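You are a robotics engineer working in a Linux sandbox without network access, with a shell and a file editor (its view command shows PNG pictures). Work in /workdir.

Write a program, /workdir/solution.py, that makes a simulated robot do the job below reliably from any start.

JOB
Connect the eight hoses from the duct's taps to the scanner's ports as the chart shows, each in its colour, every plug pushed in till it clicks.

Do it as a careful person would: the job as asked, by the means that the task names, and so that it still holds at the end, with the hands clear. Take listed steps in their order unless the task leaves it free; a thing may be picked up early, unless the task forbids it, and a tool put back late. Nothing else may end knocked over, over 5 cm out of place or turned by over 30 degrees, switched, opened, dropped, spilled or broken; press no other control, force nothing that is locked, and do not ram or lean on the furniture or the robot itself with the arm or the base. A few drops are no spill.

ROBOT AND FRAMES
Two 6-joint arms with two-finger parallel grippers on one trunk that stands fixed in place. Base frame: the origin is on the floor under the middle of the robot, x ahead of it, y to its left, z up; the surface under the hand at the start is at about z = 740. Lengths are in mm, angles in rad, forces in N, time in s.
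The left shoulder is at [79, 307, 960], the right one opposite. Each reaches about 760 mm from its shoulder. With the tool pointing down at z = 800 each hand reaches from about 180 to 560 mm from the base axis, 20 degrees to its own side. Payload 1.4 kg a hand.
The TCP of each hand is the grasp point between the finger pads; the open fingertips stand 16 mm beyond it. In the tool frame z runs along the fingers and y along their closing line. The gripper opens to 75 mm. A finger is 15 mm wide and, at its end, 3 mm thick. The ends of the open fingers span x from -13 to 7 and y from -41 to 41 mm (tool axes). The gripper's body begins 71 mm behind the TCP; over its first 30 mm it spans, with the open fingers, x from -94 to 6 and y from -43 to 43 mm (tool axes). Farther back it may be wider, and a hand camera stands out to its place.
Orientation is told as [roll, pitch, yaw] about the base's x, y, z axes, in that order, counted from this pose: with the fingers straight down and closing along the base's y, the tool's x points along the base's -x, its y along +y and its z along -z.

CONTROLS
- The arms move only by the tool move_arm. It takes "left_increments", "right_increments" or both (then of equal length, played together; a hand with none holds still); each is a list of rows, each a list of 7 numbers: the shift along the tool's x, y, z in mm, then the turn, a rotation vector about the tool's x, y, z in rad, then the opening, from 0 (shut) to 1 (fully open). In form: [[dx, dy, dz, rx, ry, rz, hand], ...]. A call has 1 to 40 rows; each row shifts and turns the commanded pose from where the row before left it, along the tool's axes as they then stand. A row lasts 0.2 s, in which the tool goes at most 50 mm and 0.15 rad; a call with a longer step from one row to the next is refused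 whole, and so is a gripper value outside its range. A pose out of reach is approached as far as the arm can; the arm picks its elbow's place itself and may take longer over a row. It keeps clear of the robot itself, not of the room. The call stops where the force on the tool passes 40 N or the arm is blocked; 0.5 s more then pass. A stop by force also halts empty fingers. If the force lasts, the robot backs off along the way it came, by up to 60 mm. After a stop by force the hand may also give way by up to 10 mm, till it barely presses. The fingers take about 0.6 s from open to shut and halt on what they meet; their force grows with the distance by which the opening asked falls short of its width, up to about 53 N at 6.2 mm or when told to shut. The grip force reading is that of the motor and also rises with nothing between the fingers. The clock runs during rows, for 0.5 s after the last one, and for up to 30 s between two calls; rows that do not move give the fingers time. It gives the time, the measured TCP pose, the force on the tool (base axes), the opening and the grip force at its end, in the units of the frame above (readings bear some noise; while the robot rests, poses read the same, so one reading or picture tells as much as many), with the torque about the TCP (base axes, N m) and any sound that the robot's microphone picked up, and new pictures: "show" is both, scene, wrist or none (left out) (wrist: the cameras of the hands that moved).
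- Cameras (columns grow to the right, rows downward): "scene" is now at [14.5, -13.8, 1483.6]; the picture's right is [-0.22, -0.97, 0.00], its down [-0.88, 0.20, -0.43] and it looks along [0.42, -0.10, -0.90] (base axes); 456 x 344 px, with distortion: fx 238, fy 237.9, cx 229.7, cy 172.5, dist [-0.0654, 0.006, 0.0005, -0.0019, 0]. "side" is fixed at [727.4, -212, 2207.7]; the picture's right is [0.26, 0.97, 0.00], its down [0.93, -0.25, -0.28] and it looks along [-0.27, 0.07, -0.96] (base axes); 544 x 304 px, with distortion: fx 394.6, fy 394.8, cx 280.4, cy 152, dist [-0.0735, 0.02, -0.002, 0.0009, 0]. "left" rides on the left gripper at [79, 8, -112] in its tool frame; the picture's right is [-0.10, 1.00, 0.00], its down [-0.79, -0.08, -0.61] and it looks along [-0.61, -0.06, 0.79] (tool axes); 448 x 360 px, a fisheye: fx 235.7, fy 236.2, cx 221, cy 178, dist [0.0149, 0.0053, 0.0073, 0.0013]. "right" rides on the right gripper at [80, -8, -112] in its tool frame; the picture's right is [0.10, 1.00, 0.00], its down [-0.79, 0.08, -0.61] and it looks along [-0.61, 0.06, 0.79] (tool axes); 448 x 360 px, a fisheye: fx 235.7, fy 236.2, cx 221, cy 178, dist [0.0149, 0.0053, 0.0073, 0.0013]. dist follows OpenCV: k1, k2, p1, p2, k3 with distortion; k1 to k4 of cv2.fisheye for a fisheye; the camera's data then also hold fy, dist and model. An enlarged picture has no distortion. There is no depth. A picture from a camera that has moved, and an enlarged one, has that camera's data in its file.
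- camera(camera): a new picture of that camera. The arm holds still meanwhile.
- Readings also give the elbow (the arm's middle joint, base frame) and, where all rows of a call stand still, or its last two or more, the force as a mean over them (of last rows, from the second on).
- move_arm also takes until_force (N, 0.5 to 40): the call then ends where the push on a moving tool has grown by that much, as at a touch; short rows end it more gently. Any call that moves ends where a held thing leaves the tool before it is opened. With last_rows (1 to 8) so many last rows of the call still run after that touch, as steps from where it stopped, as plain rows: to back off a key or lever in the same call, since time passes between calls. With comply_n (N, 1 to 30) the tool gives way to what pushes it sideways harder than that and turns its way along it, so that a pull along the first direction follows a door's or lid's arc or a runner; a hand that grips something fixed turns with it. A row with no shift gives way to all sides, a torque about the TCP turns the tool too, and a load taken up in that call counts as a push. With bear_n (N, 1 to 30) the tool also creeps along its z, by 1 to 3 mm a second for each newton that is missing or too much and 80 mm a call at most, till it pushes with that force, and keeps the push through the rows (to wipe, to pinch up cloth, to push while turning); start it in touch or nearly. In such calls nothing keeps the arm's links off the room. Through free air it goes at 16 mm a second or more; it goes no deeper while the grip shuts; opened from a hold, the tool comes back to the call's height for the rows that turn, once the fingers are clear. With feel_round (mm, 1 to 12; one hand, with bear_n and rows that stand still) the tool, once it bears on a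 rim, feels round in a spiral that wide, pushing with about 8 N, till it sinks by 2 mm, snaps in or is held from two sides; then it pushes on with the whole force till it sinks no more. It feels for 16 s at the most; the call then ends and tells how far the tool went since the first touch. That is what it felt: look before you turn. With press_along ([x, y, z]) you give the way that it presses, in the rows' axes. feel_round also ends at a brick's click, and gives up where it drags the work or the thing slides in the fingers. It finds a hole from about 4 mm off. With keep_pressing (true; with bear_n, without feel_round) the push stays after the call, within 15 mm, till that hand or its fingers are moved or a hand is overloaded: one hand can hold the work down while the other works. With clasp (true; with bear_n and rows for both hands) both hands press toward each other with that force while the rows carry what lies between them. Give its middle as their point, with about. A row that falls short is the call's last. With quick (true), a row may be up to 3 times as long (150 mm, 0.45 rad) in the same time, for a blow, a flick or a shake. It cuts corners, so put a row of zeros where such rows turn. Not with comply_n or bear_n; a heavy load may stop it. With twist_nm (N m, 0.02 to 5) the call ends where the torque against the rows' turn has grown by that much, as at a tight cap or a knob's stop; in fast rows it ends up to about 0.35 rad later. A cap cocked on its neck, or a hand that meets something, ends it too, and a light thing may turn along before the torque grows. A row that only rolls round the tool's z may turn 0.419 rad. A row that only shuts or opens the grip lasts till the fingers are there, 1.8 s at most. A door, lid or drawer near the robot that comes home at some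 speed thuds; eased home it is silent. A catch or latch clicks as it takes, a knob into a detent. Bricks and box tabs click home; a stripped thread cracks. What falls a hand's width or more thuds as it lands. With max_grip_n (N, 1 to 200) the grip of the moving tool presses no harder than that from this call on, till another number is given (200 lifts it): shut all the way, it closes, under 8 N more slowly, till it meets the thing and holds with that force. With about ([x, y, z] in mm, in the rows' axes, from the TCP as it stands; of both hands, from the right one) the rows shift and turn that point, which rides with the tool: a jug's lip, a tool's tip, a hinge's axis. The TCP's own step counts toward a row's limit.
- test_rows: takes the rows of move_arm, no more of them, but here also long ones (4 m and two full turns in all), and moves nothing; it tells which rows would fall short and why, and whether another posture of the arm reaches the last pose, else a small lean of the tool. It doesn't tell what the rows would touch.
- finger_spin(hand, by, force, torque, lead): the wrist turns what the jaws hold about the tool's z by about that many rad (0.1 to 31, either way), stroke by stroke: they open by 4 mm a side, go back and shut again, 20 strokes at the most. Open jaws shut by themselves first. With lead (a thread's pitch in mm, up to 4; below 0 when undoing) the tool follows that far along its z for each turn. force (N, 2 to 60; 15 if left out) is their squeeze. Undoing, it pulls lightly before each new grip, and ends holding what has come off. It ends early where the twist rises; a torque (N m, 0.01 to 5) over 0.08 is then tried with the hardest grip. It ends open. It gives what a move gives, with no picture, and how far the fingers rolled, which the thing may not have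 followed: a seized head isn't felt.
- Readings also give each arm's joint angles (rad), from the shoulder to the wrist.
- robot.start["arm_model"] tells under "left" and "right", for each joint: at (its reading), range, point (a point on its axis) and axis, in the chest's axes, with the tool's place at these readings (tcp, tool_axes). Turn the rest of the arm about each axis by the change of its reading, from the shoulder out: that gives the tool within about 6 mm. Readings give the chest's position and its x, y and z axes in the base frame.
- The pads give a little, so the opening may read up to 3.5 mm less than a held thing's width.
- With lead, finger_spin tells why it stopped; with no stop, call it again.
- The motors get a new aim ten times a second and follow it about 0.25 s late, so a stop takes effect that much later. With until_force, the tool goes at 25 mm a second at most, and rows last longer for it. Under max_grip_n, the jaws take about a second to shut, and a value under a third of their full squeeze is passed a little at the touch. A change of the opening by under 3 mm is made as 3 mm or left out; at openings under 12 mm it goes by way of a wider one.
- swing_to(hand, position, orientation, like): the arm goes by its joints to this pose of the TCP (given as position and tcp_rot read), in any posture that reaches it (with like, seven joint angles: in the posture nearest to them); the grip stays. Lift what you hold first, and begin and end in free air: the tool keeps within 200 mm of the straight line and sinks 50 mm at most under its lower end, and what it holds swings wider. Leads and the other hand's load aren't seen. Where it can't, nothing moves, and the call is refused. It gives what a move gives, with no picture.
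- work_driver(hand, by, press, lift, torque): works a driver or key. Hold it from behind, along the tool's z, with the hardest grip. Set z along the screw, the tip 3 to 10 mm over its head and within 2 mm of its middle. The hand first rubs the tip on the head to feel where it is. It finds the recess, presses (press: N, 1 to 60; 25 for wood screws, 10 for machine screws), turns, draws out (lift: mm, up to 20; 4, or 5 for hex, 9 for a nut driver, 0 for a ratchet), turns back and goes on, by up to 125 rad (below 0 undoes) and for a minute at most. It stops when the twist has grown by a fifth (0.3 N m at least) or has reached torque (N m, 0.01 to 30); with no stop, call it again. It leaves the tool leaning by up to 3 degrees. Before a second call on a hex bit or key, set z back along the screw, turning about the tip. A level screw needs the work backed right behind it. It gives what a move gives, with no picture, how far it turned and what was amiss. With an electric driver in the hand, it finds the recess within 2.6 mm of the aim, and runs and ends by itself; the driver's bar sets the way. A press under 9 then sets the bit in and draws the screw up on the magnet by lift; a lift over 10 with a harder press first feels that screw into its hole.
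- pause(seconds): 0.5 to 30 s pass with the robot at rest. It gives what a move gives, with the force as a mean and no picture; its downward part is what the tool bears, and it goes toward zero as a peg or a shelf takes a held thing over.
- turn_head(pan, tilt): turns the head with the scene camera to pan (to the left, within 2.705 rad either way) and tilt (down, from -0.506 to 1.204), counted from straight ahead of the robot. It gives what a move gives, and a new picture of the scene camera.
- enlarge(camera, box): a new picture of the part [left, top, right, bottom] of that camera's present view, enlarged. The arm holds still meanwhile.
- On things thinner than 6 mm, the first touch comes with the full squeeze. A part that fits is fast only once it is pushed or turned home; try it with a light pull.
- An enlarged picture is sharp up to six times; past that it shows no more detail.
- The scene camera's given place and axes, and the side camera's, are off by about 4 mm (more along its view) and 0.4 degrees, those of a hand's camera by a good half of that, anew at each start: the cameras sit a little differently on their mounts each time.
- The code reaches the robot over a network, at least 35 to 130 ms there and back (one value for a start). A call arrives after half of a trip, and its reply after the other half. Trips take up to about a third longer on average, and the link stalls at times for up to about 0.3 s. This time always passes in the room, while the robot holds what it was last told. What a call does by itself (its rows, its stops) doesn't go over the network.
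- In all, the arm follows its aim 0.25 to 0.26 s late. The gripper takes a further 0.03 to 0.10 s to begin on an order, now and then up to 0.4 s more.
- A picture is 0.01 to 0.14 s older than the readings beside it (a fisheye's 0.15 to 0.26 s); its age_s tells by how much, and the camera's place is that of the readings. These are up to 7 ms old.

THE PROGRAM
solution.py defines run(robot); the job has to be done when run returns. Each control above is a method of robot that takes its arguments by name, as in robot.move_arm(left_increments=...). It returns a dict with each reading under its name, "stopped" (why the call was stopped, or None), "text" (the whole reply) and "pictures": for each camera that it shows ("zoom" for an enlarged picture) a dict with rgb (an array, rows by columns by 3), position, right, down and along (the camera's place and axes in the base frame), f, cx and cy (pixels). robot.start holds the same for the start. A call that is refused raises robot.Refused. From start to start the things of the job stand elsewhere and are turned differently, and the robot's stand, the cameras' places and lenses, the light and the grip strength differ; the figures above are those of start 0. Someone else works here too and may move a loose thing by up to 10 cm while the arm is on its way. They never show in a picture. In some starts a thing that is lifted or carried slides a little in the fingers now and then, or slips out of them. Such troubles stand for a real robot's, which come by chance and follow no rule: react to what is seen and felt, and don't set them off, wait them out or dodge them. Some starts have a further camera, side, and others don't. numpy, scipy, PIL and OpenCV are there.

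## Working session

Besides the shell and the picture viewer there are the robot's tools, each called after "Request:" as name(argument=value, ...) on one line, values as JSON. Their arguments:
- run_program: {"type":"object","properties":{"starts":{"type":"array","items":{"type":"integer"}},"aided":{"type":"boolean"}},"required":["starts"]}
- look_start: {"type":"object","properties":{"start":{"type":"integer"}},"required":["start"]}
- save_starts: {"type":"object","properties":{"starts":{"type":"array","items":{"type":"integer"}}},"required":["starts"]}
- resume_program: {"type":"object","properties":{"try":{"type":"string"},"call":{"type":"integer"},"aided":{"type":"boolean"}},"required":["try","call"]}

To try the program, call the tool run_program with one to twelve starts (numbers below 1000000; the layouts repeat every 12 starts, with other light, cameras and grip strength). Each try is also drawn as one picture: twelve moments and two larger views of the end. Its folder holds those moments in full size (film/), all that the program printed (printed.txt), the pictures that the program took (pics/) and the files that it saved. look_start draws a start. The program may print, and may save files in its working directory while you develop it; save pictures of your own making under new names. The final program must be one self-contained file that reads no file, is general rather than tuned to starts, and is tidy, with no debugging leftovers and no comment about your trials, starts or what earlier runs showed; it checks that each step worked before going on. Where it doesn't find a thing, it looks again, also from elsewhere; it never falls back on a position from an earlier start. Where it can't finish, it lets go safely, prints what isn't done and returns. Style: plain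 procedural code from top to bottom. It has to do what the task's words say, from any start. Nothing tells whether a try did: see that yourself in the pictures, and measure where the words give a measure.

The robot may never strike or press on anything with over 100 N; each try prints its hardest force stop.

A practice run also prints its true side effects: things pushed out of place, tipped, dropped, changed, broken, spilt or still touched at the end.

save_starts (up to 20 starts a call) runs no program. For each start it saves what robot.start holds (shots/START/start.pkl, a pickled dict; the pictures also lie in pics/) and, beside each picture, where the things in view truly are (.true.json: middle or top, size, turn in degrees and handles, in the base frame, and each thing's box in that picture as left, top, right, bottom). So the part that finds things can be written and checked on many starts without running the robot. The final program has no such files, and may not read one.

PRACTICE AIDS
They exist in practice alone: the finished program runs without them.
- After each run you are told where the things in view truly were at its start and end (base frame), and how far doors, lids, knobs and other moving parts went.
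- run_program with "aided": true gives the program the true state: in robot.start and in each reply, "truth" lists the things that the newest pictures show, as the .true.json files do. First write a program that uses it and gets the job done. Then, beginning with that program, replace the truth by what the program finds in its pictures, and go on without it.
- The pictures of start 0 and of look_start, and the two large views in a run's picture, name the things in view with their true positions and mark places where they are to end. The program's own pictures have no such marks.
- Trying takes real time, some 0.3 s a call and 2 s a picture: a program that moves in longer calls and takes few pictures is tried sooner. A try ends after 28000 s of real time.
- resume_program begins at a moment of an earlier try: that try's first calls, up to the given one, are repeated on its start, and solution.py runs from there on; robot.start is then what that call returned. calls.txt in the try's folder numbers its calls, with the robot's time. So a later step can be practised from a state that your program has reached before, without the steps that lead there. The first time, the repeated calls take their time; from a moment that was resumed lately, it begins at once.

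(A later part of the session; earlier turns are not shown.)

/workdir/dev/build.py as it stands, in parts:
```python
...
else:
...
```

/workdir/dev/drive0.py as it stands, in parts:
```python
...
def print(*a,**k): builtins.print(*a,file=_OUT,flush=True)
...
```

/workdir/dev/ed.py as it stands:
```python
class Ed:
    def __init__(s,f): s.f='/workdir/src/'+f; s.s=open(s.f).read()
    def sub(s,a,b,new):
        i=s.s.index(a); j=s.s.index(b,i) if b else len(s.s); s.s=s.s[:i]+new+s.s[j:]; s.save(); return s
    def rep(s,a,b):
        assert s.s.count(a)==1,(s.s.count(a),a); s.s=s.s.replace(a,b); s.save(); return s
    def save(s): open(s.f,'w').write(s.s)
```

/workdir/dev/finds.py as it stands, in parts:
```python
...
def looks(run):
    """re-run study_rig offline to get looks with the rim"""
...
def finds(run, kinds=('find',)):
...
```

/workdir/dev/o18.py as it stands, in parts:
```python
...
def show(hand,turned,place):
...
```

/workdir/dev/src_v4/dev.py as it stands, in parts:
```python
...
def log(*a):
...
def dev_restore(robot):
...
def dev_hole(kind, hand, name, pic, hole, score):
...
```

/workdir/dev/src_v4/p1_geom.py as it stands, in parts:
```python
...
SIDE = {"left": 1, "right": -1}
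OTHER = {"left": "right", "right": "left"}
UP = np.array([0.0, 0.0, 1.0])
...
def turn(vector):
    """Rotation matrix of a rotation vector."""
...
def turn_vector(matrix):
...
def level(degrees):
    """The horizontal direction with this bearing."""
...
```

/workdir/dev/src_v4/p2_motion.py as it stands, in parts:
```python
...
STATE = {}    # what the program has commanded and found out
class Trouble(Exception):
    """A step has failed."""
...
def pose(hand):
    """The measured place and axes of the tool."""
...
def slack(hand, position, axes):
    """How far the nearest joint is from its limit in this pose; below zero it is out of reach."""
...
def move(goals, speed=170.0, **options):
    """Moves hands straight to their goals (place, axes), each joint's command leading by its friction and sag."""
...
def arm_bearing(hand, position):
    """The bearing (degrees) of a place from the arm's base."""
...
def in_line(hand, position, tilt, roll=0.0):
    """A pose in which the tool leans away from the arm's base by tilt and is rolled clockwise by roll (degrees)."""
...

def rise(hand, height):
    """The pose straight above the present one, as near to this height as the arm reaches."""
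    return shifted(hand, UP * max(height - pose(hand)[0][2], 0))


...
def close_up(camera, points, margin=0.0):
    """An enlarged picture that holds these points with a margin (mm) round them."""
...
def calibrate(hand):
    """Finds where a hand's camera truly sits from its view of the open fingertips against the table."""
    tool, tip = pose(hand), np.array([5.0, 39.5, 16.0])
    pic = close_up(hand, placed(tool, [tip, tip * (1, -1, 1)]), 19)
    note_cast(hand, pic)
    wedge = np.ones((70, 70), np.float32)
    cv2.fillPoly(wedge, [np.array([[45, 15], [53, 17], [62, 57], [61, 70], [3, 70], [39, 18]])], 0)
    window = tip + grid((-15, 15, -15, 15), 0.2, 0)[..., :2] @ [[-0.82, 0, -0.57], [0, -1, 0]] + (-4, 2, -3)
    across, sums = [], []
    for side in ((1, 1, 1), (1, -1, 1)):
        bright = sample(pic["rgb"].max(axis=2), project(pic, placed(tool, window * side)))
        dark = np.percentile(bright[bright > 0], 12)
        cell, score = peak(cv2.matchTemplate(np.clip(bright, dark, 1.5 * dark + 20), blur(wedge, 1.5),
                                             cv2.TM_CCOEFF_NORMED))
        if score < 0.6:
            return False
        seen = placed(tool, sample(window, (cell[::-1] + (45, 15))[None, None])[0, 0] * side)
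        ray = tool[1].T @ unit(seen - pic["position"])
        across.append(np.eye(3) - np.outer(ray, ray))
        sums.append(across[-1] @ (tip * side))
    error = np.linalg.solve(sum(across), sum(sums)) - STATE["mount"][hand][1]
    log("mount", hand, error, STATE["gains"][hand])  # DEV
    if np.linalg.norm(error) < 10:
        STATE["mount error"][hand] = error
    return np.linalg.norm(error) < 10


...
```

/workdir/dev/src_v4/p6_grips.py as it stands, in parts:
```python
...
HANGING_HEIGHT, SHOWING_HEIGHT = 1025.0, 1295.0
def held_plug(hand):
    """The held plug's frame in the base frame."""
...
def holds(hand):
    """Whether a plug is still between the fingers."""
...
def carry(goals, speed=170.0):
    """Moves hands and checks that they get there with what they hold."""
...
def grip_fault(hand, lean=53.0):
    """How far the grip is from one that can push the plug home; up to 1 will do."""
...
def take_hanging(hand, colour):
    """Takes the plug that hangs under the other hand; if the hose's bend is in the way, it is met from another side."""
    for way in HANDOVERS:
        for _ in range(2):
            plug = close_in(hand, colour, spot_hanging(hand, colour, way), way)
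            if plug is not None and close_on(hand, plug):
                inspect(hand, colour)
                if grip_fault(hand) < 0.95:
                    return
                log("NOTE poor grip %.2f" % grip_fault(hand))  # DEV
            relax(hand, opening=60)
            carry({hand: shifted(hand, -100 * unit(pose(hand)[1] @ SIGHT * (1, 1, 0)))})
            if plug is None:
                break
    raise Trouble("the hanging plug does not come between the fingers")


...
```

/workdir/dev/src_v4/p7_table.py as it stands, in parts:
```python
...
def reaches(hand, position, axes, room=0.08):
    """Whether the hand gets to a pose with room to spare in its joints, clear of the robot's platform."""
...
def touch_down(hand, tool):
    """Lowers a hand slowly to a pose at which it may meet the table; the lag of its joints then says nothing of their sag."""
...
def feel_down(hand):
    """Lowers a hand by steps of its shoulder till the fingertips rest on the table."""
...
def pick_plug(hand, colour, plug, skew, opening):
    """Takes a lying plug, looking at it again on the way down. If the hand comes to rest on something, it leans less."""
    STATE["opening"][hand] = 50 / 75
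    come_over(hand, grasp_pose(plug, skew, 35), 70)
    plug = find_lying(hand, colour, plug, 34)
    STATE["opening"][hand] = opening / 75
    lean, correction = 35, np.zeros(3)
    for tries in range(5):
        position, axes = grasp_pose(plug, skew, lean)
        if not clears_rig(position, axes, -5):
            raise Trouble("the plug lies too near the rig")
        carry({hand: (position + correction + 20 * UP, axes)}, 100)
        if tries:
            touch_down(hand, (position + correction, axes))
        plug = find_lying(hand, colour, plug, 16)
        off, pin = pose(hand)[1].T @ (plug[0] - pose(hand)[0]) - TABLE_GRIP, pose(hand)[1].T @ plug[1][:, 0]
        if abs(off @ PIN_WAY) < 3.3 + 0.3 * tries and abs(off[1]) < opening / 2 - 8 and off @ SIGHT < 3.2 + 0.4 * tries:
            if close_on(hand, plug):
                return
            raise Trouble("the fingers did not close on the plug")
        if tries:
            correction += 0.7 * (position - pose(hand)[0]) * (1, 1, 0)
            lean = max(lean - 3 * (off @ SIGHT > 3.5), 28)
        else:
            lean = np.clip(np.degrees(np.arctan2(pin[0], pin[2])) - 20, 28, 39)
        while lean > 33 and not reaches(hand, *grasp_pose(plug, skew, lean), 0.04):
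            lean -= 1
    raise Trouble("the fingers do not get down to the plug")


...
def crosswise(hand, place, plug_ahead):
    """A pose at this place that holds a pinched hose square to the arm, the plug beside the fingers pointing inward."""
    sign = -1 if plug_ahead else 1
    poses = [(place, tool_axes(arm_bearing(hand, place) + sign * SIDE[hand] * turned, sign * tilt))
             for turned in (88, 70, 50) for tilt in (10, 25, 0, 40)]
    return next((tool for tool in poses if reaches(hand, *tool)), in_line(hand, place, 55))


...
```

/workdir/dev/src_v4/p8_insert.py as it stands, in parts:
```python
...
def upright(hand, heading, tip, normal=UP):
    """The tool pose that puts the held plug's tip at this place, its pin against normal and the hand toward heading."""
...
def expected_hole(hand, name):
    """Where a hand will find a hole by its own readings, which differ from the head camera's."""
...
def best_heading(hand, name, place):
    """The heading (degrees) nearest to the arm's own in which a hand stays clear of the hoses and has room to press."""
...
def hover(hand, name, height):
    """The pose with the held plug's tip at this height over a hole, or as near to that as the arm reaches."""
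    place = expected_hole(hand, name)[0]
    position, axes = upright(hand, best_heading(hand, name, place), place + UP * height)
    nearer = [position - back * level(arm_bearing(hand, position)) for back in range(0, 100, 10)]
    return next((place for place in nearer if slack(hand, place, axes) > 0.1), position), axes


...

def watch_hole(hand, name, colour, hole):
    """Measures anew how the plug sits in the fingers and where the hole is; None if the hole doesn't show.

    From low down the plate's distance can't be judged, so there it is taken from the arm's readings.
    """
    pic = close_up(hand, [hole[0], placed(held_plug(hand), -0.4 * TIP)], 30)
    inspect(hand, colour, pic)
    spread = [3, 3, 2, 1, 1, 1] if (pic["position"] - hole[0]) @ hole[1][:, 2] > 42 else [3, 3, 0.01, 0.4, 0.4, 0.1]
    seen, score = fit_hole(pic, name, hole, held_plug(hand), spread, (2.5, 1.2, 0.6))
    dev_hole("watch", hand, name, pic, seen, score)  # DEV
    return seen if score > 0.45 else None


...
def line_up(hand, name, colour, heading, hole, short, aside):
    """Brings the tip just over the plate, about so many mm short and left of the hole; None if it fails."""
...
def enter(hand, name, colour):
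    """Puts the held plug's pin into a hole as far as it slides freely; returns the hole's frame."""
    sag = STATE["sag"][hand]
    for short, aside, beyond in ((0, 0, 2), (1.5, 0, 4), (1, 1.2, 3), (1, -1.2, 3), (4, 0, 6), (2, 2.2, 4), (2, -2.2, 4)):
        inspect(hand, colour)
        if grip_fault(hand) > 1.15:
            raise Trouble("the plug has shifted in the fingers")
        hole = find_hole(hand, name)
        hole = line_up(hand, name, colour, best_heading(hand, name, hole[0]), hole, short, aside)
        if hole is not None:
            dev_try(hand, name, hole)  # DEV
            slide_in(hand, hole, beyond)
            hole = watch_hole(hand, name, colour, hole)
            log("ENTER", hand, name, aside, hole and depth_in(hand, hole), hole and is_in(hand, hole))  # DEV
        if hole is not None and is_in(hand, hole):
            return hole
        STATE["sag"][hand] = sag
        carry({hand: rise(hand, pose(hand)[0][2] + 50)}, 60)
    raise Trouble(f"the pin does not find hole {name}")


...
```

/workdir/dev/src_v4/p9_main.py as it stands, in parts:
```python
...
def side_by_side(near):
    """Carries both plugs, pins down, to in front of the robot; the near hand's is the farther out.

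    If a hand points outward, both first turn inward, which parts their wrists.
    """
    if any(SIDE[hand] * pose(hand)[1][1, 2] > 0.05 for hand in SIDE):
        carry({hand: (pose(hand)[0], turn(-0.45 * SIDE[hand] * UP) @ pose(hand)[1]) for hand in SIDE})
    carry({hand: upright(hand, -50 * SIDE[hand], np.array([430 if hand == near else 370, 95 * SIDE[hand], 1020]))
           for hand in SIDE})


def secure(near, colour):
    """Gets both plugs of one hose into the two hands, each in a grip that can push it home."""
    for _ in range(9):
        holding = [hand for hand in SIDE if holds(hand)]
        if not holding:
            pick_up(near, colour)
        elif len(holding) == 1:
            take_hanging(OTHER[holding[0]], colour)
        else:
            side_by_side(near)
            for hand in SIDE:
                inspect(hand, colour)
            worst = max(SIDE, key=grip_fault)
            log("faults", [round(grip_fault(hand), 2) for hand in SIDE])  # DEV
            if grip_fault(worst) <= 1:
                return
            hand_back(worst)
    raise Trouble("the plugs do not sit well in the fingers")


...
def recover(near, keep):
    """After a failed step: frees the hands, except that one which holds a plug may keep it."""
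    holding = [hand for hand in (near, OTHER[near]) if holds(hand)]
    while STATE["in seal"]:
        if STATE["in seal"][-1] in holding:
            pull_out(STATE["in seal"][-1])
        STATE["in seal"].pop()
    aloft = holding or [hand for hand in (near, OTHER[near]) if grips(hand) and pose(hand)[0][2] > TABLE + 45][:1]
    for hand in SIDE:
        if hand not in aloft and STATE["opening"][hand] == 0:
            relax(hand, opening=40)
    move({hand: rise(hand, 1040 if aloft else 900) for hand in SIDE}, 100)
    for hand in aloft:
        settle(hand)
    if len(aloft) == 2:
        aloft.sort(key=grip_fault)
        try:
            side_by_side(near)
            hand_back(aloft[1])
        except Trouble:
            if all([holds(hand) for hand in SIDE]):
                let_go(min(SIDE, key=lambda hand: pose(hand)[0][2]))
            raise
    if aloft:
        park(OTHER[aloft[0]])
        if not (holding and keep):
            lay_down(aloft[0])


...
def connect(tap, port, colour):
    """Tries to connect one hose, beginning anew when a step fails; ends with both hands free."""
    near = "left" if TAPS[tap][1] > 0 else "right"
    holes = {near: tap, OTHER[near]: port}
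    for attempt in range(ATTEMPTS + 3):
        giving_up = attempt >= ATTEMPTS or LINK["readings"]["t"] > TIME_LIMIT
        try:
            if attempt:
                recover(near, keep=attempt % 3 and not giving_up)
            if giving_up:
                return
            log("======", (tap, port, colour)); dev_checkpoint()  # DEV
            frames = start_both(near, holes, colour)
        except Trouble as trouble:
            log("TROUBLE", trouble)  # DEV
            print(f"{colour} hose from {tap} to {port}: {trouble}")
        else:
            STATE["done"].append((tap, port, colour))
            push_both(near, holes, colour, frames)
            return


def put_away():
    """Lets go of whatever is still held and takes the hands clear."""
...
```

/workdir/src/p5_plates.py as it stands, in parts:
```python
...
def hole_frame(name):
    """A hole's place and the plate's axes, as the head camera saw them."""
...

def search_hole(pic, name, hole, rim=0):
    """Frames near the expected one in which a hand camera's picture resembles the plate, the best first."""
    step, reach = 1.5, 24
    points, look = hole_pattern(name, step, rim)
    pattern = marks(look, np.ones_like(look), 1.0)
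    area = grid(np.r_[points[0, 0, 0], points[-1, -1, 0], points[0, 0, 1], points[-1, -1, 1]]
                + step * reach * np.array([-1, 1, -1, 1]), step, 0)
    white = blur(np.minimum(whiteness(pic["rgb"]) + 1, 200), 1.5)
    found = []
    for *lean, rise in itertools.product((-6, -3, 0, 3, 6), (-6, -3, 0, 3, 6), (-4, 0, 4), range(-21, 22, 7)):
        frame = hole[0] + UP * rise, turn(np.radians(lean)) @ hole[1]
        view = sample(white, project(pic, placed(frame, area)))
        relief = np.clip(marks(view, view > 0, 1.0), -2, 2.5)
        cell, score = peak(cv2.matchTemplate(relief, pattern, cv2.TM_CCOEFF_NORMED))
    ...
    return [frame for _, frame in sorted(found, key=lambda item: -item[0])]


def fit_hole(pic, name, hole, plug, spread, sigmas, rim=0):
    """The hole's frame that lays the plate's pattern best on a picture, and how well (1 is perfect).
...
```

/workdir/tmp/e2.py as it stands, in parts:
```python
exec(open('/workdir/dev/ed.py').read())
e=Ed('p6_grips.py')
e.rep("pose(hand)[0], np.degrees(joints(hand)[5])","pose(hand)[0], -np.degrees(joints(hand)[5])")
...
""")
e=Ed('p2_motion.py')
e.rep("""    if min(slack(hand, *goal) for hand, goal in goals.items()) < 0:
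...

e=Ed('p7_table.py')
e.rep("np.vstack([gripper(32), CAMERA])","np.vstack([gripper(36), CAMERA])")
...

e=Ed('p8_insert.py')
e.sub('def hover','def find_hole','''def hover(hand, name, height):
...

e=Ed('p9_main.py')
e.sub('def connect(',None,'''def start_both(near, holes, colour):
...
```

```bash
cd /workdir; python3 - <<'EOF'
exec(open('/workdir/dev/ed.py').read())
e=Ed('p5_plates.py')
e.rep("def search_hole(pic, name, hole, rim=0):","def search_hole(pic, name, hole, rim):")
e=Ed('p2_motion.py')
e.rep('''def rise(hand, height):''','''def within_reach(hand, position, axes):
    """This pose, drawn back toward the arm's base if it is too far off."""
    nearer = [position - back * level(arm_bearing(hand, position)) for back in range(0, 250, 10)]
    return next((place for place in nearer if slack(hand, place, axes) > 0.1), position), axes


def rise(hand, height):''')
e=Ed('p8_insert.py')
e.sub('''    position, axes = upright(hand, best_heading(hand, name, place), place + UP * height)''','def watch_hole(','''    return within_reach(hand, *upright(hand, best_heading(hand, name, place), place + UP * height))


def find_hole(hand, name):
    """The frame of a hole as the camera of the hand above it sees it; None if it doesn't show.

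    Little is printed near the outermost ports, so there the plate's edges are matched too.
    """
    expected, plug, rim = expected_hole(hand, name), held_plug(hand), 6 if name in "18" else 0
    pic = close_up(hand, expected[0], 85)
    fits = [fit_hole(pic, name, frame, plug, [8, 8, 8, 5, 5, 5], (2.5, 1.2), rim)
            for frame in search_hole(pic, name, expected, rim)[:3]]
    hole, score = fit_hole(pic, name, max(fits, key=lambda fit: fit[1])[0], plug, [1, 1, 1, 0.3, 0.3, 0.3], (1.2,))
    dev_hole("find", hand, name, pic, hole, score)  # DEV
    if score < 0.76 or np.degrees(np.linalg.norm(turn_vector(hole[1] @ expected[1].T))) > 11:
        return None
    STATE["hole offset"][hand] = hole[0] - hole_frame(name)[0]
    return hole


''')
e.rep("return seen if score > 0.45 else None","return seen if score > 0.55 else None")
e.rep('''        hole = find_hole(hand, name)
        hole = line_up(''','''        hole = find_hole(hand, name)
        if hole is None:
            log("NOTE hole not found")  # DEV
            carry({hand: hover(hand, name, 40 + 10 * short)}, 60)
            continue
        hole = line_up(''')
e=Ed('p7_table.py')
e.rep("return next((tool for tool in poses if reaches(hand, *tool)), in_line(hand, place, 55))",
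      "return next((tool for tool in poses if reaches(hand, *tool)), within_reach(hand, *in_line(hand, place, 55)))")
e=Ed('p6_grips.py')
e.rep('''    """Takes the plug that hangs under the other hand; if the hose's bend is in the way, it is met from another side."""''',
      '''    """Takes the plug that hangs under the other hand and returns whether that worked.

    If the hose's bend is in the way, the plug is met from another side.
    """''')
e.rep('''                if grip_fault(hand) < 0.95:
                    return
''','''                if grip_fault(hand) < 0.95:
                    return True
''')
e.rep('''    raise Trouble("the hanging plug does not come between the fingers")
''','''    return False
''')
e=Ed('p9_main.py')
e.sub('''    If a hand points outward, both first''','''    carry({hand: upright(hand, -50''','''    If the upper hand of a handover points ahead or outward, both first turn inward, which parts their wrists.
    """
    for _ in range(3):
        if any(pose(hand)[0][2] > SHOWING_HEIGHT - 40 and SIDE[hand] * pose(hand)[1][1, 2] > -0.25 for hand in SIDE):
            move({hand: (pose(hand)[0], turn(-0.45 * SIDE[hand] * UP) @ pose(hand)[1]) for hand in SIDE})
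''')
e.rep('''            take_hanging(OTHER[holding[0]], colour)
''','''            if not take_hanging(OTHER[holding[0]], colour):
                log("NOTE no handover")  # DEV
                recover(near, keep=False)
''')
e.rep('''    """After a failed step: frees the hands, except that one which holds a plug may keep it."""
    holding = [hand for hand in (near, OTHER[near]) if holds(hand)]
''','''    """After a failed step: frees the hands, except that one which holds a plug may keep it.

    Of two, the one that has held longer lets go, since the hose may have caught on it.
    """
    holding = [hand for hand in reversed(list(STATE["held"])) if holds(hand)]
''')
e.rep("        aloft.sort(key=grip_fault)\n","        aloft.sort(key=lambda hand: max(grip_fault(hand), 0.9))\n")
e.rep("            if attempt:\n                recover(","            if attempt or any(map(grips, SIDE)):\n                recover(")
EOF
cat > dev/upgrade.py <<'EOF'
__name__='x'; exec(open('/workdir/dev/finds.py').read())
for run in sys.argv[1:]:
    lk=looks(run)
    for f in glob.glob('/workdir/runs/%s/state_*.bin'%run):
        s=pickle.loads(zlib.decompress(open(f,'rb').read())); s['look']=lk; open(f,'wb').write(zlib.compress(pickle.dumps(s)))
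EOF
python3 dev/upgrade.py $(cd runs; ls -d 054_start*); cat src/p9_main.py | sed -n 1,100p; cat runs/054_start*/out.txt | grep " find " | python3 -c "
import sys,re,numpy as np
print(np.sort([np.linalg.norm([float(x) for x in re.findall(r'-?\d+\.\d*',l[l.index(' off '):])][3:]) for l in sys.stdin]).round(1)[-30:])"
```

```text
# ---------------------------------------------------------------- the job

ATTEMPTS = 11         # for one hose, before the next one has its turn
TIME_LIMIT = 9000.0   # s, after which nothing new is begun


def side_by_side(near):
    """Carries both plugs, pins down, to in front of the robot; the near hand's is the farther out.

    If the upper hand of a handover points ahead or outward, both first turn inward, which parts their wrists.
    """
    for _ in range(3):
        if any(pose(hand)[0][2] > SHOWING_HEIGHT - 40 and SIDE[hand] * pose(hand)[1][1, 2] > -0.25 for hand in SIDE):
            move({hand: (pose(hand)[0], turn(-0.45 * SIDE[hand] * UP) @ pose(hand)[1]) for hand in SIDE})
    carry({hand: upright(hand, -50 * SIDE[hand], np.array([430 if hand == near else 370, 95 * SIDE[hand], 1020]))
           for hand in SIDE})


def secure(near, colour):
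    """Gets both plugs of one hose into the two hands, each in a grip that can push it home."""
    for _ in range(9):
        holding = [hand for hand in SIDE if holds(hand)]
        if not holding:
            pick_up(near, colour)
        elif len(holding) == 1:
            if not take_hanging(OTHER[holding[0]], colour):
                log("NOTE no handover")  # DEV
                recover(near, keep=False)
        else:
            side_by_side(near)
            for hand in SIDE:
                inspect(hand, colour)
            worst = max(SIDE, key=grip_fault)
            log("faults", [round(grip_fault(hand), 2) for hand in SIDE])  # DEV
            if grip_fault(worst) <= 1:
                return
            hand_back(worst)
    raise Trouble("the plugs do not sit well in the fingers")


def start_both(near, holes, colour):
    """Puts both plugs of a hose into their holes so far that they stand by themselves; returns the holes' frames.

    Both pins are entered before either is pushed, so that a failure is easily undone.
    """
    secure(near, colour)
    dev_checkpoint()  # DEV
    for heights in ((130, 170), (55, 55)):
        carry({hand: hover(hand, name, height) for (hand, name), height in zip(holes.items(), heights)})
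    frames = {hand: enter(hand, name, colour) for hand, name in holes.items()}
    for hand, name in holes.items():
        frames[hand] = start_in(hand, name, colour, frames[hand])
        STATE["in seal"].append(hand)
    STATE["in seal"].clear()
    return frames


def recover(near, keep):
    """After a failed step: frees the hands, except that one which holds a plug may keep it.

    Of two, the one that has held longer lets go, since the hose may have caught on it.
    """
    holding = [hand for hand in reversed(list(STATE["held"])) if holds(hand)]
    while STATE["in seal"]:
        if STATE["in seal"][-1] in holding:
            pull_out(STATE["in seal"][-1])
        STATE["in seal"].pop()
    aloft = holding or [hand for hand in (near, OTHER[near]) if grips(hand) and pose(hand)[0][2] > TABLE + 45][:1]
    for hand in SIDE:
        if hand not in aloft and STATE["opening"][hand] == 0:
            relax(hand, opening=40)
    move({hand: rise(hand, 1040 if aloft else 900) for hand in SIDE}, 100)
    for hand in aloft:
        settle(hand)
    if len(aloft) == 2:
        aloft.sort(key=lambda hand: max(grip_fault(hand), 0.9))
        try:
            side_by_side(near)
            hand_back(aloft[1])
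        except Trouble:
            if all([holds(hand) for hand in SIDE]):
                let_go(min(SIDE, key=lambda hand: pose(hand)[0][2]))
            raise
    if aloft:
        park(OTHER[aloft[0]])
        if not (holding and keep):
            lay_down(aloft[0])


def push_both(near, holes, colour, frames):
    """Pushes both plugs home, the tap's first unless the other arm hinders it, and takes each hand out of the way."""
    frames[near] = seat(near, holes[near], colour, frames[near], give_way=True)
    first = near if holes[near] in STATE["clicked"] else OTHER[near]
    for hand in (first, OTHER[first]):
        seat(hand, holes[hand], colour, frames[hand])
        let_go(hand)
        move({hand: rise(hand, 980)})
        if hand == first:
            move({hand: shifted(hand, 150 * level(90 * SIDE[hand]))})Traceback (most recent call last):
  File "<string>", line 3, in <module>
    print(np.sort([np.linalg.norm([float(x) for x in re.findall(r'-?\d+\.\d*',l[l.index(' off '):])][3:]) for l in sys.stdin]).round(1)[-30:])
                                                                                ~~~~~~~^^^^^^^^^
ValueError: substring not found
```

```bash
cd /workdir; python3 dev/sum.py runs/054_start{51,52,54,55,56,57,58,59} | cut -c1-300
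```

```text
## runs/054_start51
13 D2: Slllh Hhhh f0.64/0.21 D+ 2+ D@28 2@28
88 C5: Slllh Hhhh f0.56/0.18 C+ 5+ C@28 (162 force) 5@34
165 B1: Sllllll !191[the fingers do not get down to the plug]
192 B1: Sllllllh Hhhh f1.13/0.33h Hhhh f0.37/0.36 B+ 1+ B@28 1@28
298 A3: S P(3.7) Slllh Hhhhh f0.58/0.42 A+ 3+ A@28 3@28
405 E7: Slllh Hhhhh f0.49/0.63 E+ 7+ E@28 7@28
486 F4: Slllh Hhhhh f0.48/0.62 F+ 4+ F@28 4@28
563 G8: Slllh Hhhhh f0.52/0.46 G+ 8+ G@28 8@28
640 H6: S P(2.5) Slllh Hhhhh f0.44/0.51 H+ 6+ H@28 6@28
## runs/054_start52
13 D2: Slllh Hhhh f0.55/0.27 D+ 2+ D@28 2@28
83 C5: Slllh Hhhhh f0.53/0.4 C+ 5+ C@28 5@28
161 B1: Sllllh Hhhhh f0.81/0.43 B+ 1+ B@28 1@28
242 A3: Sllllll !268[the fingers do not get down to the plug]
269 A3: S P(2.8) Slllh Hhhhh f0.58/0.73 A+ 3+ A@28 3@28
370 E7: Slllh Hhhhh f0.46/0.67 E+ 7- 7+ E@28 7@28
476 F4: Slllh Hhhh f0.4/0.7 F+ 4+ F@28 4@28
559 G8: Slllh Hhhhh f0.36/0.57 G+ !625[the hand is held back]
634 G8:h Hhhh f0.31/0.44 G+ 8+ G@28 8@28
691 H6: S P(1.6) Slllh Hhhhh f0.71/0.69 H+ 6+ H@28 6@28
## runs/054_start54
13 D2: Slllh Hhhh f0.62/0.16 D+ 2+ D@28 2@28
81 C5: Slllh Hhhh f0.65/0.37 C+ 5+ C@28 5@28
165 B1: Slllh Hhhhh f0.8/0.38 B+ 1+ B@28 1@28
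241 A3: S P(3.8) Slllh Hhhhh f0.62/0.44 A+ 3+ (332 force) A@28 3@28
340 E7: Slllh Hhhhh f0.51/0.77 E+ 7+ E@28 7@28
416 F4: Slllh Hhhhh f0.4/0.58 F+ 4+ F@28 4@28
495 G8: Slllh Hhhhhhh H-6hh H-15hhhh <poor grip 0.96>h H-15hhhhh <poor grip 1.13>h Hhhh <poor grip 1.14>h Hhhh f0.89/0.78 G+ 8+ G@28 8@28
652 H6: S P(2.0) Slllh Hhhhh f0.37/0.6 H+ 6+ H@28 6@28
## runs/054_start55
13 D2: Slllh Hhhh f0.62/0.33 D+ 2+ D@28 2@28
90 C5: Slllh Hhhhh f0.55/0.84 C+ 5+ 5:14/5.1 5:20/7.4 C@28 <tilted 24 53.3 [ 0.9  1.5 -1.4]> 5@34s
178 B1: Slllh Hhhh f0.58/0.44 B+ 1+ B@28 1@28
255 A3: Slllh Hhhh f0.56/0.64 A+ 3+ (324 force) A@28 <tilted 20 54.1 [ 0.3 -1.  -1.7]> 3@34s
338 E7: Slllh Hhhh f0.22/0.51 E+ 7+ E@28 7@28
410 F4: Slllh Hhhh f0.24/0.39 F+ 4+ F@28 4@28
485 G8: Sllllh Hhhhh <poor grip 0.96>h Hhhhh <poor grip 1.02>h H-6hh H-15hhh Hhhh f0.67/0.66 G+ 8+ G@28 8@28
613 H6: S P(3.4) Slllh Hhhhh f0.48/0.43 H+ 6+ H@28 6@28
## runs/054_start56
13 D2: Slllh Hhhh f0.88/0.33 D+ 2+ D@28 <tilted 20 55.6 [ 0.5 -0.9  4.5]> 2@34s
89 C5: Slllh Hhhhh f0.57/0.67 C+ 5+ (163 force) C@28 <tilted 24 56.2 [-1.4 -0.6  4.2]> 5@34
177 B1: Slllh Hhhhh f0.66/0.32 B+ 1+ B@28 <tilted 22 56.2 [-0.1 -1.4  5.8]> 1@34s
266 A3: Slllh Hhhhh f0.82/0.32 A+ 3+ A@28 <tilted 21 55.9 [-1.  -1.   4.1]> (353 force) 3@34s
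356 E7: Slllh Hhhh f0.19/0.56 E+ 7+ E@28 <tilted 19 56.4 [ 1.2 -1.  -0.8]> (440 force) 7@28s
443 F4: Slllh Hhhh f0.23/0.54 F+ 4- 4- 4+ 4:14/3.7 4:20/5.3 4+ 4:14/4.9 4:20/6.4 F@28 <tilted 19 56.1 [-0.  -0.9 -1.2]> 4@34s
584 G8: Slllh Hhhh f0.25/0.48 G+ 8+ G@28 <tilted 20 56.4 [ 0.1  0.6 -1.5]> 8@28s
666 H6: S P(4.1) Slllh Hhhhh f0.28/0.55 H+ 6+ 6:14/4.4 6:20/6.3 H@34 <tilted 21 55.8 [ 0.6  0.7 -1. ]> 6@28s
## runs/054_start57
13 D2: Slllh Hhhhh f0.6/0.26 D+ 2+ D@28 2@28
93 C5: Slllh Hhhh f0.49/0.5 C+ 5+ C@28 5@28
171 B1: S P(4.2) Slllh Hhhh f0.74/0.32 B+ 1+ B@28 1@28
269 A3: S P(3.0) Slllh Hhhh f0.72/0.34 A+ 3+ A@28 3@28
370 E7: Sllll (394 thud)h Hhhhhh f0.3/0.68 E- E+ 7+ E@28 7@28
476 F4: S P(3.3) Sllll <shallow grip> Slllh Hhhhhh f0.74/0.89 F+ 4- 4+ F@28 4@28
622 G8: S P(3.6) Slllh Hhhh f0.32/0.61 G+ 8+ G@28 8@28
718 H6: S P(2.4) Slllh Hhhhh f0.43/0.58 H+ 6+ H@28 6@28
## runs/054_start58
13 D2: Slllh Hhhh f0.87/0.41 D- D+ 2+ D@28 2@28
92 C5: Slllh Hhhh f0.96/0.29 C+ 5+ C@28 5@34
172 B1: Sllllh Hhhhh f0.93/0.53 B+ 1+ B@28 1@28
252 A3: S P(0.0) P(3.0) Slllh Hhhhh f0.69/0.4 A+ 3+ A@28 3@28
362 E7: Sllllh Hhhhh f0.48/0.65 E+ 7- 7+ E@28 7@28
481 F4: Slllh Hhhhh <poor grip 1.00>h Hhhhh f0.41/0.55 F+ 4+ F@28 4@28
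573 G8: S P(3.8) Slllh Hhhhh f0.47/0.62 G+ !660[the hand is held back]
669 G8:h Hhhh f0.51/0.28 G+ 8+ G@28 8@28
728 H6: S P(3.2) Slllh Hhhhh f0.46/0.57 H+ 6+ H@28 6@28
## runs/054_start59
13 D2: Slllh Hhhh f0.59/0.44 D- D+ 2+ D@28 (96 force) 2@28
99 C5: Slllh Hhhhh f0.61/0.51 C+ 5+ C@28 5@28
180 B1: S P(4.0) S P(3.6) Slllh Hhhhhhhhh H-6hhhhhh H-15hhh Hhhhh f0.64/0.88 B+ 1+ B@28 1@28
359 A3: S P(3.2) Slllh Hhhh f0.85/0.24 A+ 3+ A@28 3@28
456 E7: Slllh Hhhhh f0.4/0.67 E+ 7+ (528 blocked) E@28 7@28
536 F4: Slllh Hhhhh f0.36/0.69 F+ 4+ F@28 4@28
613 G8: Slllh Hhhhh f0.47/0.59 G+ 8+ G@28 8@28
689 H6: Sllllll !715[the fingers do not get down to the plug]
716 H6: S P(3.6) Slllh Hhhhh f0.53/0.58 H+ 6+ H@28 6@28
```

```bash
cd /workdir; cat runs/054_start*/out.txt | grep " find . . s " | python3 -c "
import sys,re,numpy as np
print(np.sort([np.linalg.norm([float(x) for x in re.findall(r'-?\d+\.\d*',l[l.index(' off '):])][3:]) for l in sys.stdin]).round(1)[-30:])"; for a in "51 165 191" "52 242 268" "53 674 700" "59 689 715"; do set -- $a; echo == $1; awk -v a=$2 -v b=$3 '$1>=a && $1<=b' runs/054_start$1/out.txt | grep -E "choices|lying|move" | cut -c1-170; done; python3 montage.py tmp/m.png 4 0.8 $(for a in "51 191" "52 268" "53 700" "59 715"; do set -- $a; ls runs/054_start$1/*lying.jpg | awk -F/ -v b=$2 '{n=substr($3,1,4)+0; if(n<=b && n>b-26) print}' | sed -n '1p;3p;$p'; ls runs/054_start$1/*table.jpg | awk -F/ -v b=$2 '{n=substr($3,1,4)+0; if(n<=b && n>b-26) print}' | tail -1; done)
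```

```text
[ 6.3  6.3  6.4  6.4  6.4  6.6  6.7  6.7  6.8  6.9  7.   7.   7.   7.5
  7.7  7.8  7.8  7.9  7.9  8.   8.1  9.1 11.  15.2 18.7 20.8 21.7 24.1
 29.  33. ]
== 51
 174  248.5 choices (571 215 b281 s0 o27: 2.3) (601 220 b276 s6 o27: 6.2)
 177  256.3 lying l [565. 216. 747.] pin 7.5 y 7.5 dep 83.6 th 55.6 side 0.0 roll 1 mis 0.00 q 0.00 w 49.9
 179  258.4 lying l [563. 216. 748.] pin 6.7 y 1.6 dep 32.1 th 57.3 side 0.4 roll -1 mis 0.00 q 0.90 w 26.9
 182  261.9 lying l [563. 214. 748.] pin 6.7 y 5.2 dep 16.2 th 54.5 side -0.5 roll -0 mis 0.00 q 0.89 w 26.9
 184  265.3   move l [558. 222. 760.] err [4.8 1.8 8.4] [ 0.1 -1.5  0.3] sag [-1  4  1  0 -1  3] F [-0.1, 0.6, 0.7]
 185  265.3 lying l [563. 217. 748.] pin 7.3 y 1.9 dep 20.7 th 57.7 side 0.7 roll -2 mis 0.00 q 0.86 w 26.9
 187  268.6   move l [558. 222. 760.] err [ 8.9  0.6 11.3] [ 0.1 -2.   0.3] sag [ 1  3 -3 -1  4  0] F [-2.4, -1.4, 1.0]
 188  268.6 lying l [563. 215. 748.] pin 9.0 y 6.0 dep 22.5 th 60.2 side 0.1 roll 1 mis 0.00 q 0.85 w 26.9
 191  272.2 lying l [563. 214. 748.] pin 9.3 y -3.3 dep 18.0 th 63.6 side -0.0 roll 2 mis 0.00 q 0.86 w 26.9
== 52
 251  383.1 choices (636 201 b277 s12 o33: 3.8)
 254  390.7 lying l [639. 206. 751.] pin 7.0 y -6.6 dep 69.6 th 57.0 side 9.5 roll 0 mis 0.00 q 0.00 w 49.6
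 256  392.9 lying l [639. 210. 754.] pin 2.5 y -1.9 dep 28.6 th 59.0 side 12.2 roll -1 mis 0.00 q 0.89 w 32.8
 257  394.8   move l [637. 218. 785.] err [-4.2  0.6 -9.2] [-0.1  0.9  0.1] sag [-1 -9 -3  4 -5  2] F [3.1, 0.3, -0.5]
 258  396.2   move l [637. 218. 765.] err [ 4.1 -1.4  8.1] [ 0.2 -1.  -0. ] sag [-1 -1  2  5 -5  2] F [-3.4, 0.0, 0.8]
 259  396.2 lying l [638. 208. 755.] pin 5.5 y 5.2 dep 18.4 th 55.6 side 12.1 roll 1 mis 0.00 q 0.88 w 32.8
 262  399.8 lying l [639. 211. 755.] pin 6.5 y -0.9 dep 21.1 th 58.3 side 11.7 roll 0 mis 0.00 q 0.90 w 32.8
 264  403.2   move l [634. 217. 767.] err [ 8.5 -0.2 14.2] [ 0.4 -2.3 -0. ] sag [ 0  3  1  8 -1 -4] F [0.8, 0.2, 0.4]
 265  403.2 lying l [639. 207. 755.] pin 8.9 y 7.7 dep 25.5 th 61.6 side 11.8 roll 2 mis 0.00 q 0.87 w 32.8
 267  407.1   move l [630. 213. 767.] err [4.1 0.8 8.4] [ 0. -1. -0.] sag [ 0  0 -5  1  4 -3] F [-3.0, -0.1, 1.0]
 268  407.1 lying l [640. 209. 754.] pin 8.4 y -2.8 dep 21.1 th 64.2 side 11.2 roll 2 mis 0.00 q 0.82 w 32.8
== 53
 683 1123.0 choices (234 -436 b123 s-6 o33: 1.4) (269 -412 b124 s-6 o33: 7.1) (347 -409 b78 s-6 o33: 7.8) (388 -418 b79 s12 o33: 11.0)
 686 1135.5 lying r [ 240. -432.  742.] pin 9.6 y 6.7 dep 85.2 th 55.2 side -5.6 roll -5 mis 0.00 q 0.00 w 49.9
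 688 1137.8 lying r [ 243. -432.  741.] pin 8.1 y 1.9 dep 32.2 th 56.2 side -6.4 roll -2 mis 0.00 q 0.90 w 32.8
 691 1141.4 lying r [ 241. -431.  742.] pin 9.0 y -1.0 dep 17.4 th 55.2 side -5.8 roll -4 mis 0.00 q 0.92 w 32.8
 694 1144.9 lying r [ 242. -431.  742.] pin 9.2 y -0.9 dep 16.7 th 58.4 side -6.0 roll -4 mis 0.00 q 0.89 w 32.8
 697 1148.3 lying r [ 241. -432.  741.] pin 7.5 y -0.2 dep 17.0 th 61.1 side -5.8 roll -4 mis 0.00 q 0.92 w 32.8
 700 1151.8 lying r [ 242. -432.  741.] pin 8.2 y 1.1 dep 16.7 th 63.5 side -6.2 roll -3 mis 0.00 q 0.85 w 32.8
== 59
 698 1098.8 choices (624 -367 b62 s-6 o33: 3.1)
 701 1105.9 lying r [ 641. -376.  739.] pin 12.0 y 18.3 dep 90.9 th 53.5 side -5.8 roll -8 mis 0.00 q 0.00 w 49.6
 703 1108.7 lying r [ 645. -376.  737.] pin 10.8 y 9.7 dep 32.9 th 55.0 side -5.8 roll -2 mis 0.00 q 0.86 w 32.8
 706 1112.3 lying r [ 646. -376.  738.] pin 7.9 y -3.8 dep 17.4 th 54.9 side -6.5 roll -3 mis 0.00 q 0.84 w 32.8
 708 1115.7   move r [ 640. -380.  750.] err [ 3.6 -3.1  9.9] [-0.3 -1.2 -0.1] sag [ -2  27 -29  14  -2   1] F [-2.4, 1.4, 1.1]
 709 1115.7 lying r [ 645. -377.  738.] pin 6.9 y -2.1 dep 21.3 th 57.3 side -5.7 roll -4 mis 0.00 q 0.88 w 32.8
 710 1117.7   move r [ 638. -379.  771.] err [ -3.9   0.2 -11.1] [ 0.8  1.1 -0.1] sag [  0  -6 -17   6  -4   2] F [0.6, -0.9, -1.0]
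 712 1119.1 lying r [ 646. -375.  739.] pin 7.2 y -0.1 dep 18.2 th 60.5 side -6.1 roll -4 mis 0.00 q 0.89 w 32.8
 714 1122.8   move r [ 639. -379.  751.] err [ 4.4 -2.6  8.4] [-0.4 -0.9 -0.2] sag [ 0  7 -3  5 -4  0] F [0.7, 0.6, 1.1]
 715 1122.8 lying r [ 645. -376.  739.] pin 8.4 y -1.5 dep 20.2 th 61.2 side -6.1 roll -3 mis 0.00 q 0.85 w 32.8
```

View /workdir/tmp/m.png

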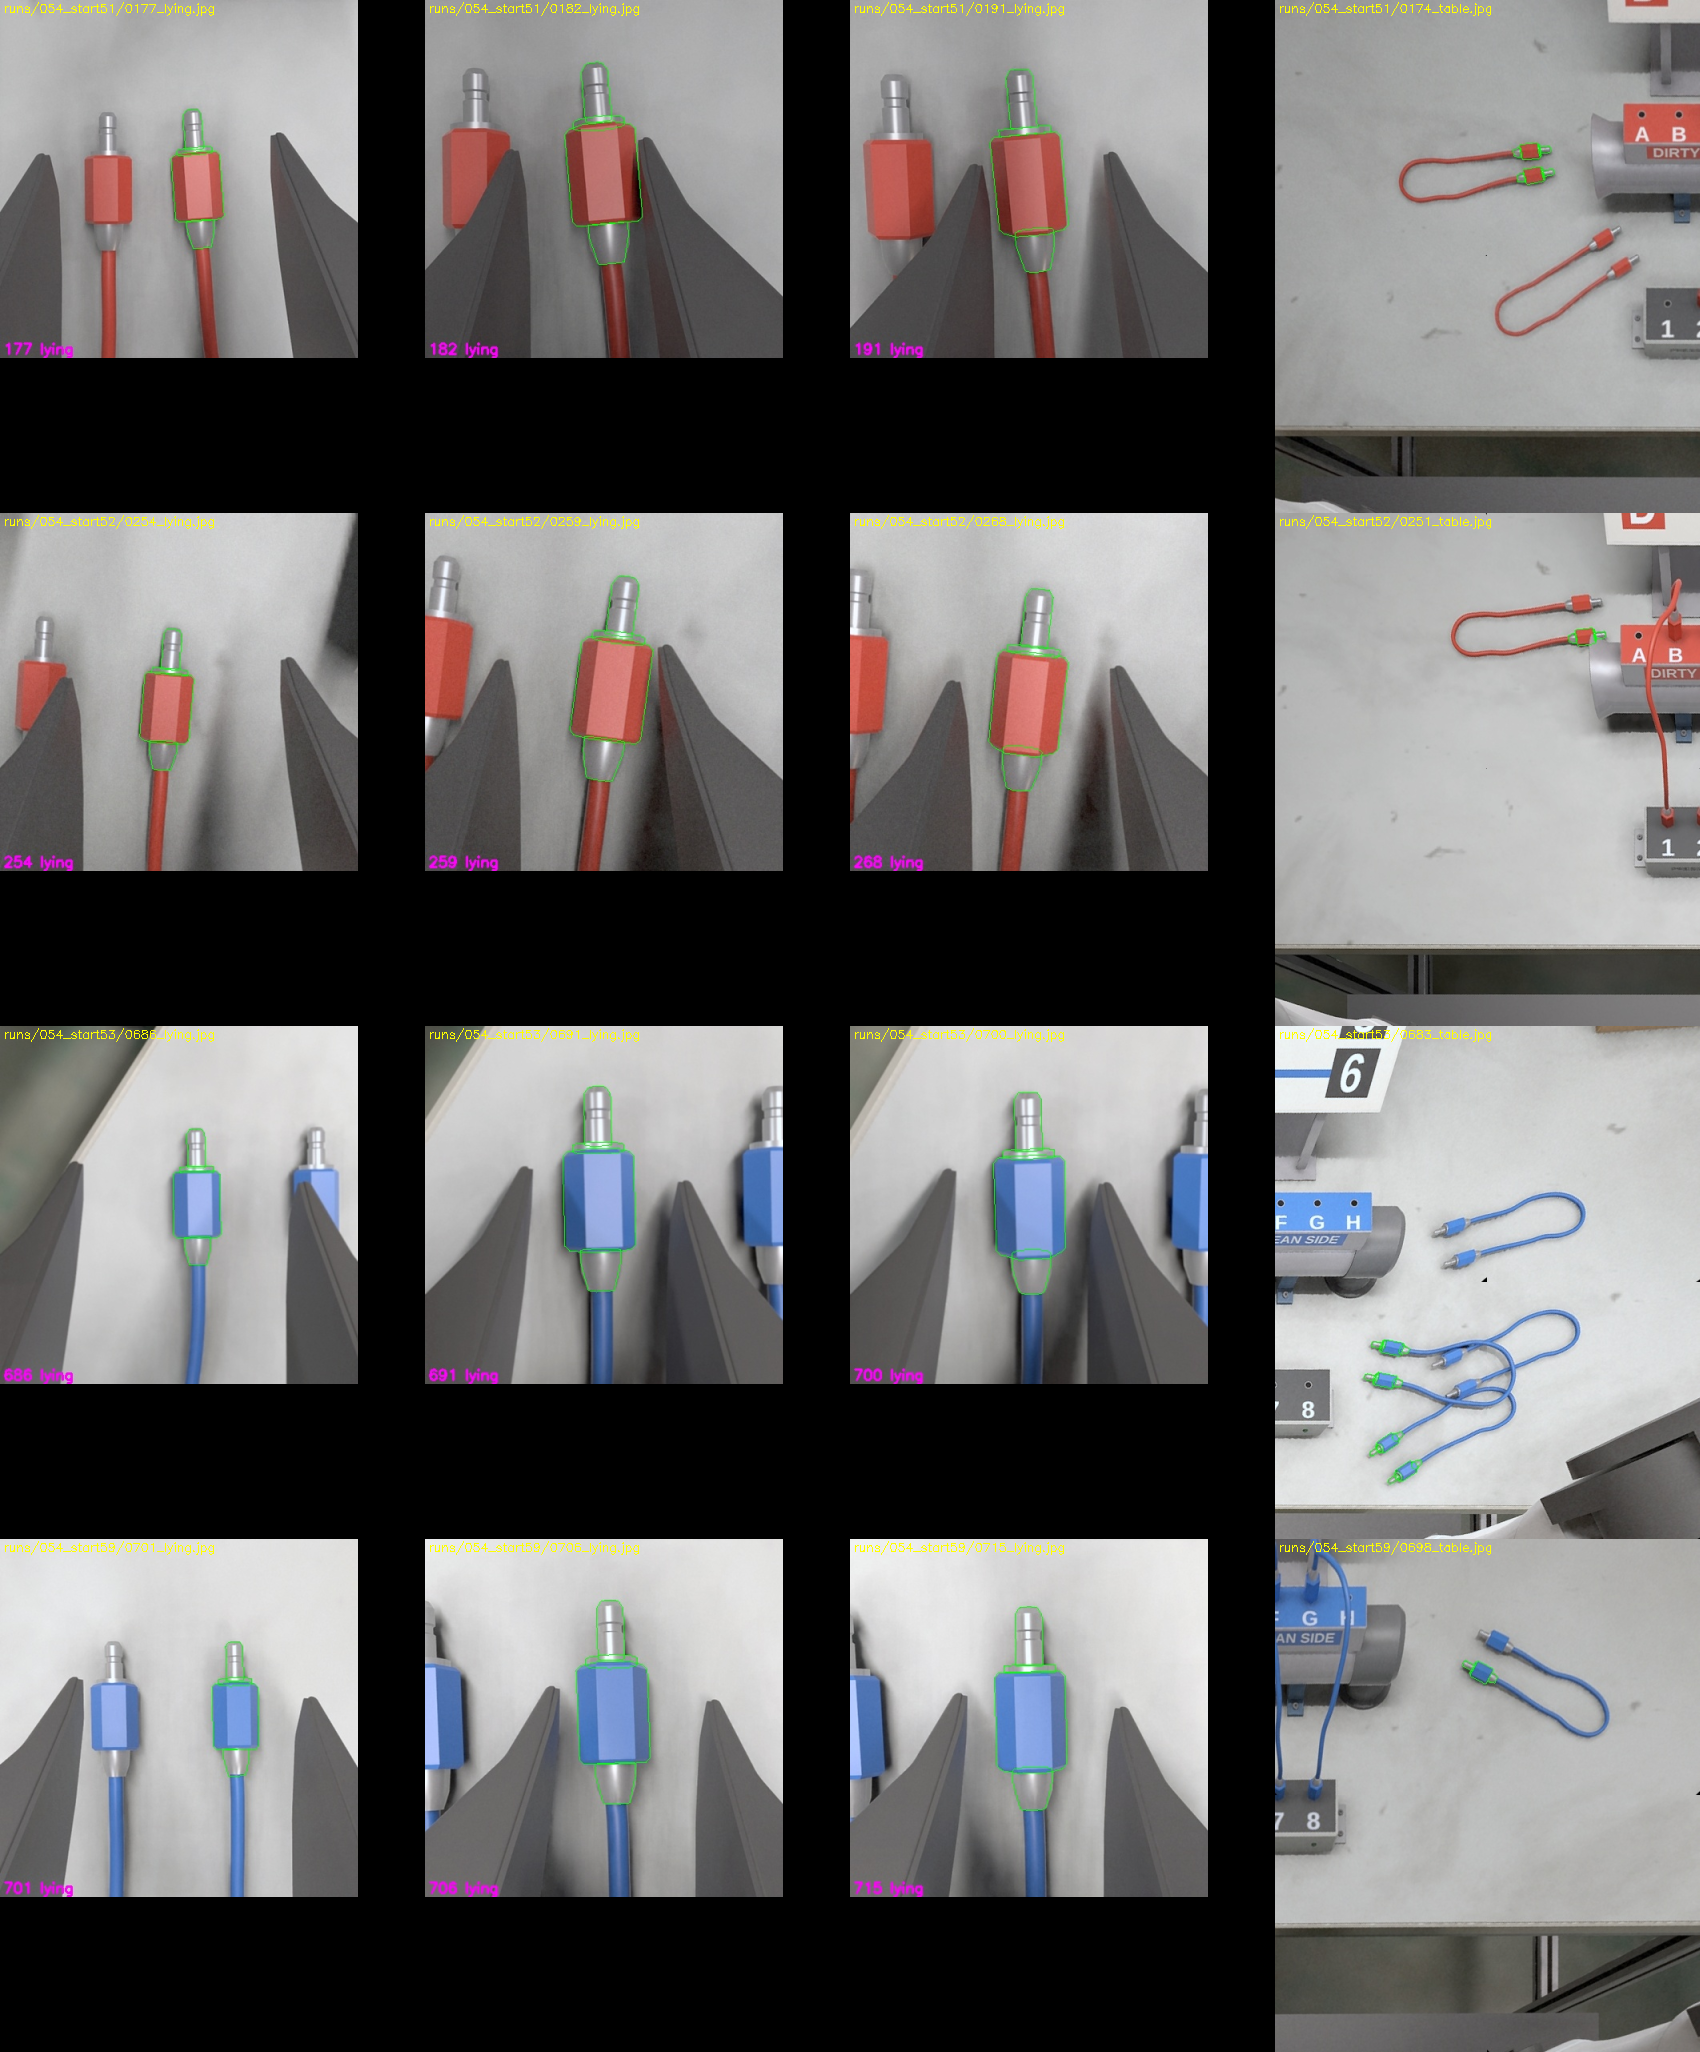

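```bash
cd /workdir; python3 - <<'EOF'
exec(open('/workdir/dev/ed.py').read())
e=Ed('p7_table.py')
e.rep('''            touch_down(hand, (position + correction, axes))
        plug = find_lying''','''            touch_down(hand, (position + correction, axes))
            if pose(hand)[0][2] > position[2] + 4:
                feel_down(hand)
        plug = find_lying''')
EOF
cat > dev/e38.py <<'EOF'
def run(robot):
    dev_restore(robot)
    connect(*next(row for row in STATE["chart"] if row not in STATE["done"]))
    put_away(); print(STATE["done"], sorted(STATE["clicked"]))
EOF
python3 dev/build.py -r 054_start49 483 dev/e38.py
```

```text
1976 lines
```

Request:
resume_program(try="054_start49", call=483, aided=true)

```text
start 49: the program ran to its end; ended at 936 s after 101 calls; force stops 2, the hardest at 40 N; side effects: none; picture: runs/057_start49/film.png
truly, at the start (base frame, mm): red test hose middle [323.0, 267.0, 744.0]; red hose plug middle [306.0, 166.0, 747.0], turned -178.0 degrees; red hose plug middle [348.0, 167.0, 747.0], turned -178.0 degrees; red test hose middle [431.0, 150.0, 748.0]; red hose plug middle [451.0, 53.0, 747.0], turned -163.0 degrees; red hose plug middle [492.0, 65.0, 747.0], turned -163.0 degrees; red test hose middle [465.0, 238.0, 744.0]; red hose plug middle [420.0, 146.0, 747.0], turned 166.0 degrees; red hose plug middle [461.0, 136.0, 747.0], turned 166.0 degrees; red test hose middle [696.0, 234.0, 744.0]; red hose plug middle [644.0, 145.0, 747.0], turned 161.0 degrees; blue test hose middle [315.0, -522.0, 746.0]; blue hose plug middle [296.0, -422.0, 747.0], turned 0.0 degrees; blue hose plug middle [329.0, -421.0, 747.0], turned 3.0 degrees; blue test hose middle [366.0, -503.0, 744.0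]; blue hose plug middle [395.0, -405.0, 747.0], turned -27.0 degrees
truly, at the end (base frame, mm): red test hose middle [478.0, -54.0, 888.0]; red hose plug middle [387.0, -45.0, 790.0], turned 102.0 degrees; red hose plug middle [555.0, -95.0, 856.0], turned 68.0 degrees; red test hose middle [473.0, -116.0, 902.0]; red hose plug middle [555.0, -55.0, 856.0], turned 84.0 degrees; red hose plug middle [387.0, -171.0, 790.0], turned -50.0 degrees; red test hose middle [476.0, -3.0, 879.0]; red hose plug middle [387.0, -3.0, 790.0], turned 163.0 degrees; red hose plug middle [555.0, -15.0, 856.0], turned 79.0 degrees; red test hose middle [698.0, 233.0, 744.0]; blue test hose middle [315.0, -522.0, 746.0]; blue hose plug middle [296.0, -422.0, 747.0], turned 0.0 degrees; blue hose plug middle [329.0, -421.0, 747.0], turned 3.0 degrees; blue test hose middle [366.0, -503.0, 744.0]; blue hose plug middle [395.0, -405.0, 747.0], turned -27.0 degrees; blue hose plug middle [430.0, -424.0, 747.0], turned -27.0 degrees
[('D', '2', 'red'), ('C', '5', 'red'), ('B', '1', 'red')] ['1', '2', '5', 'B', 'C', 'D']
```

```bash
cd /workdir; python3 dev/build.py -r 054_start59 689 dev/e38.py
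```

```text
1976 lines
```

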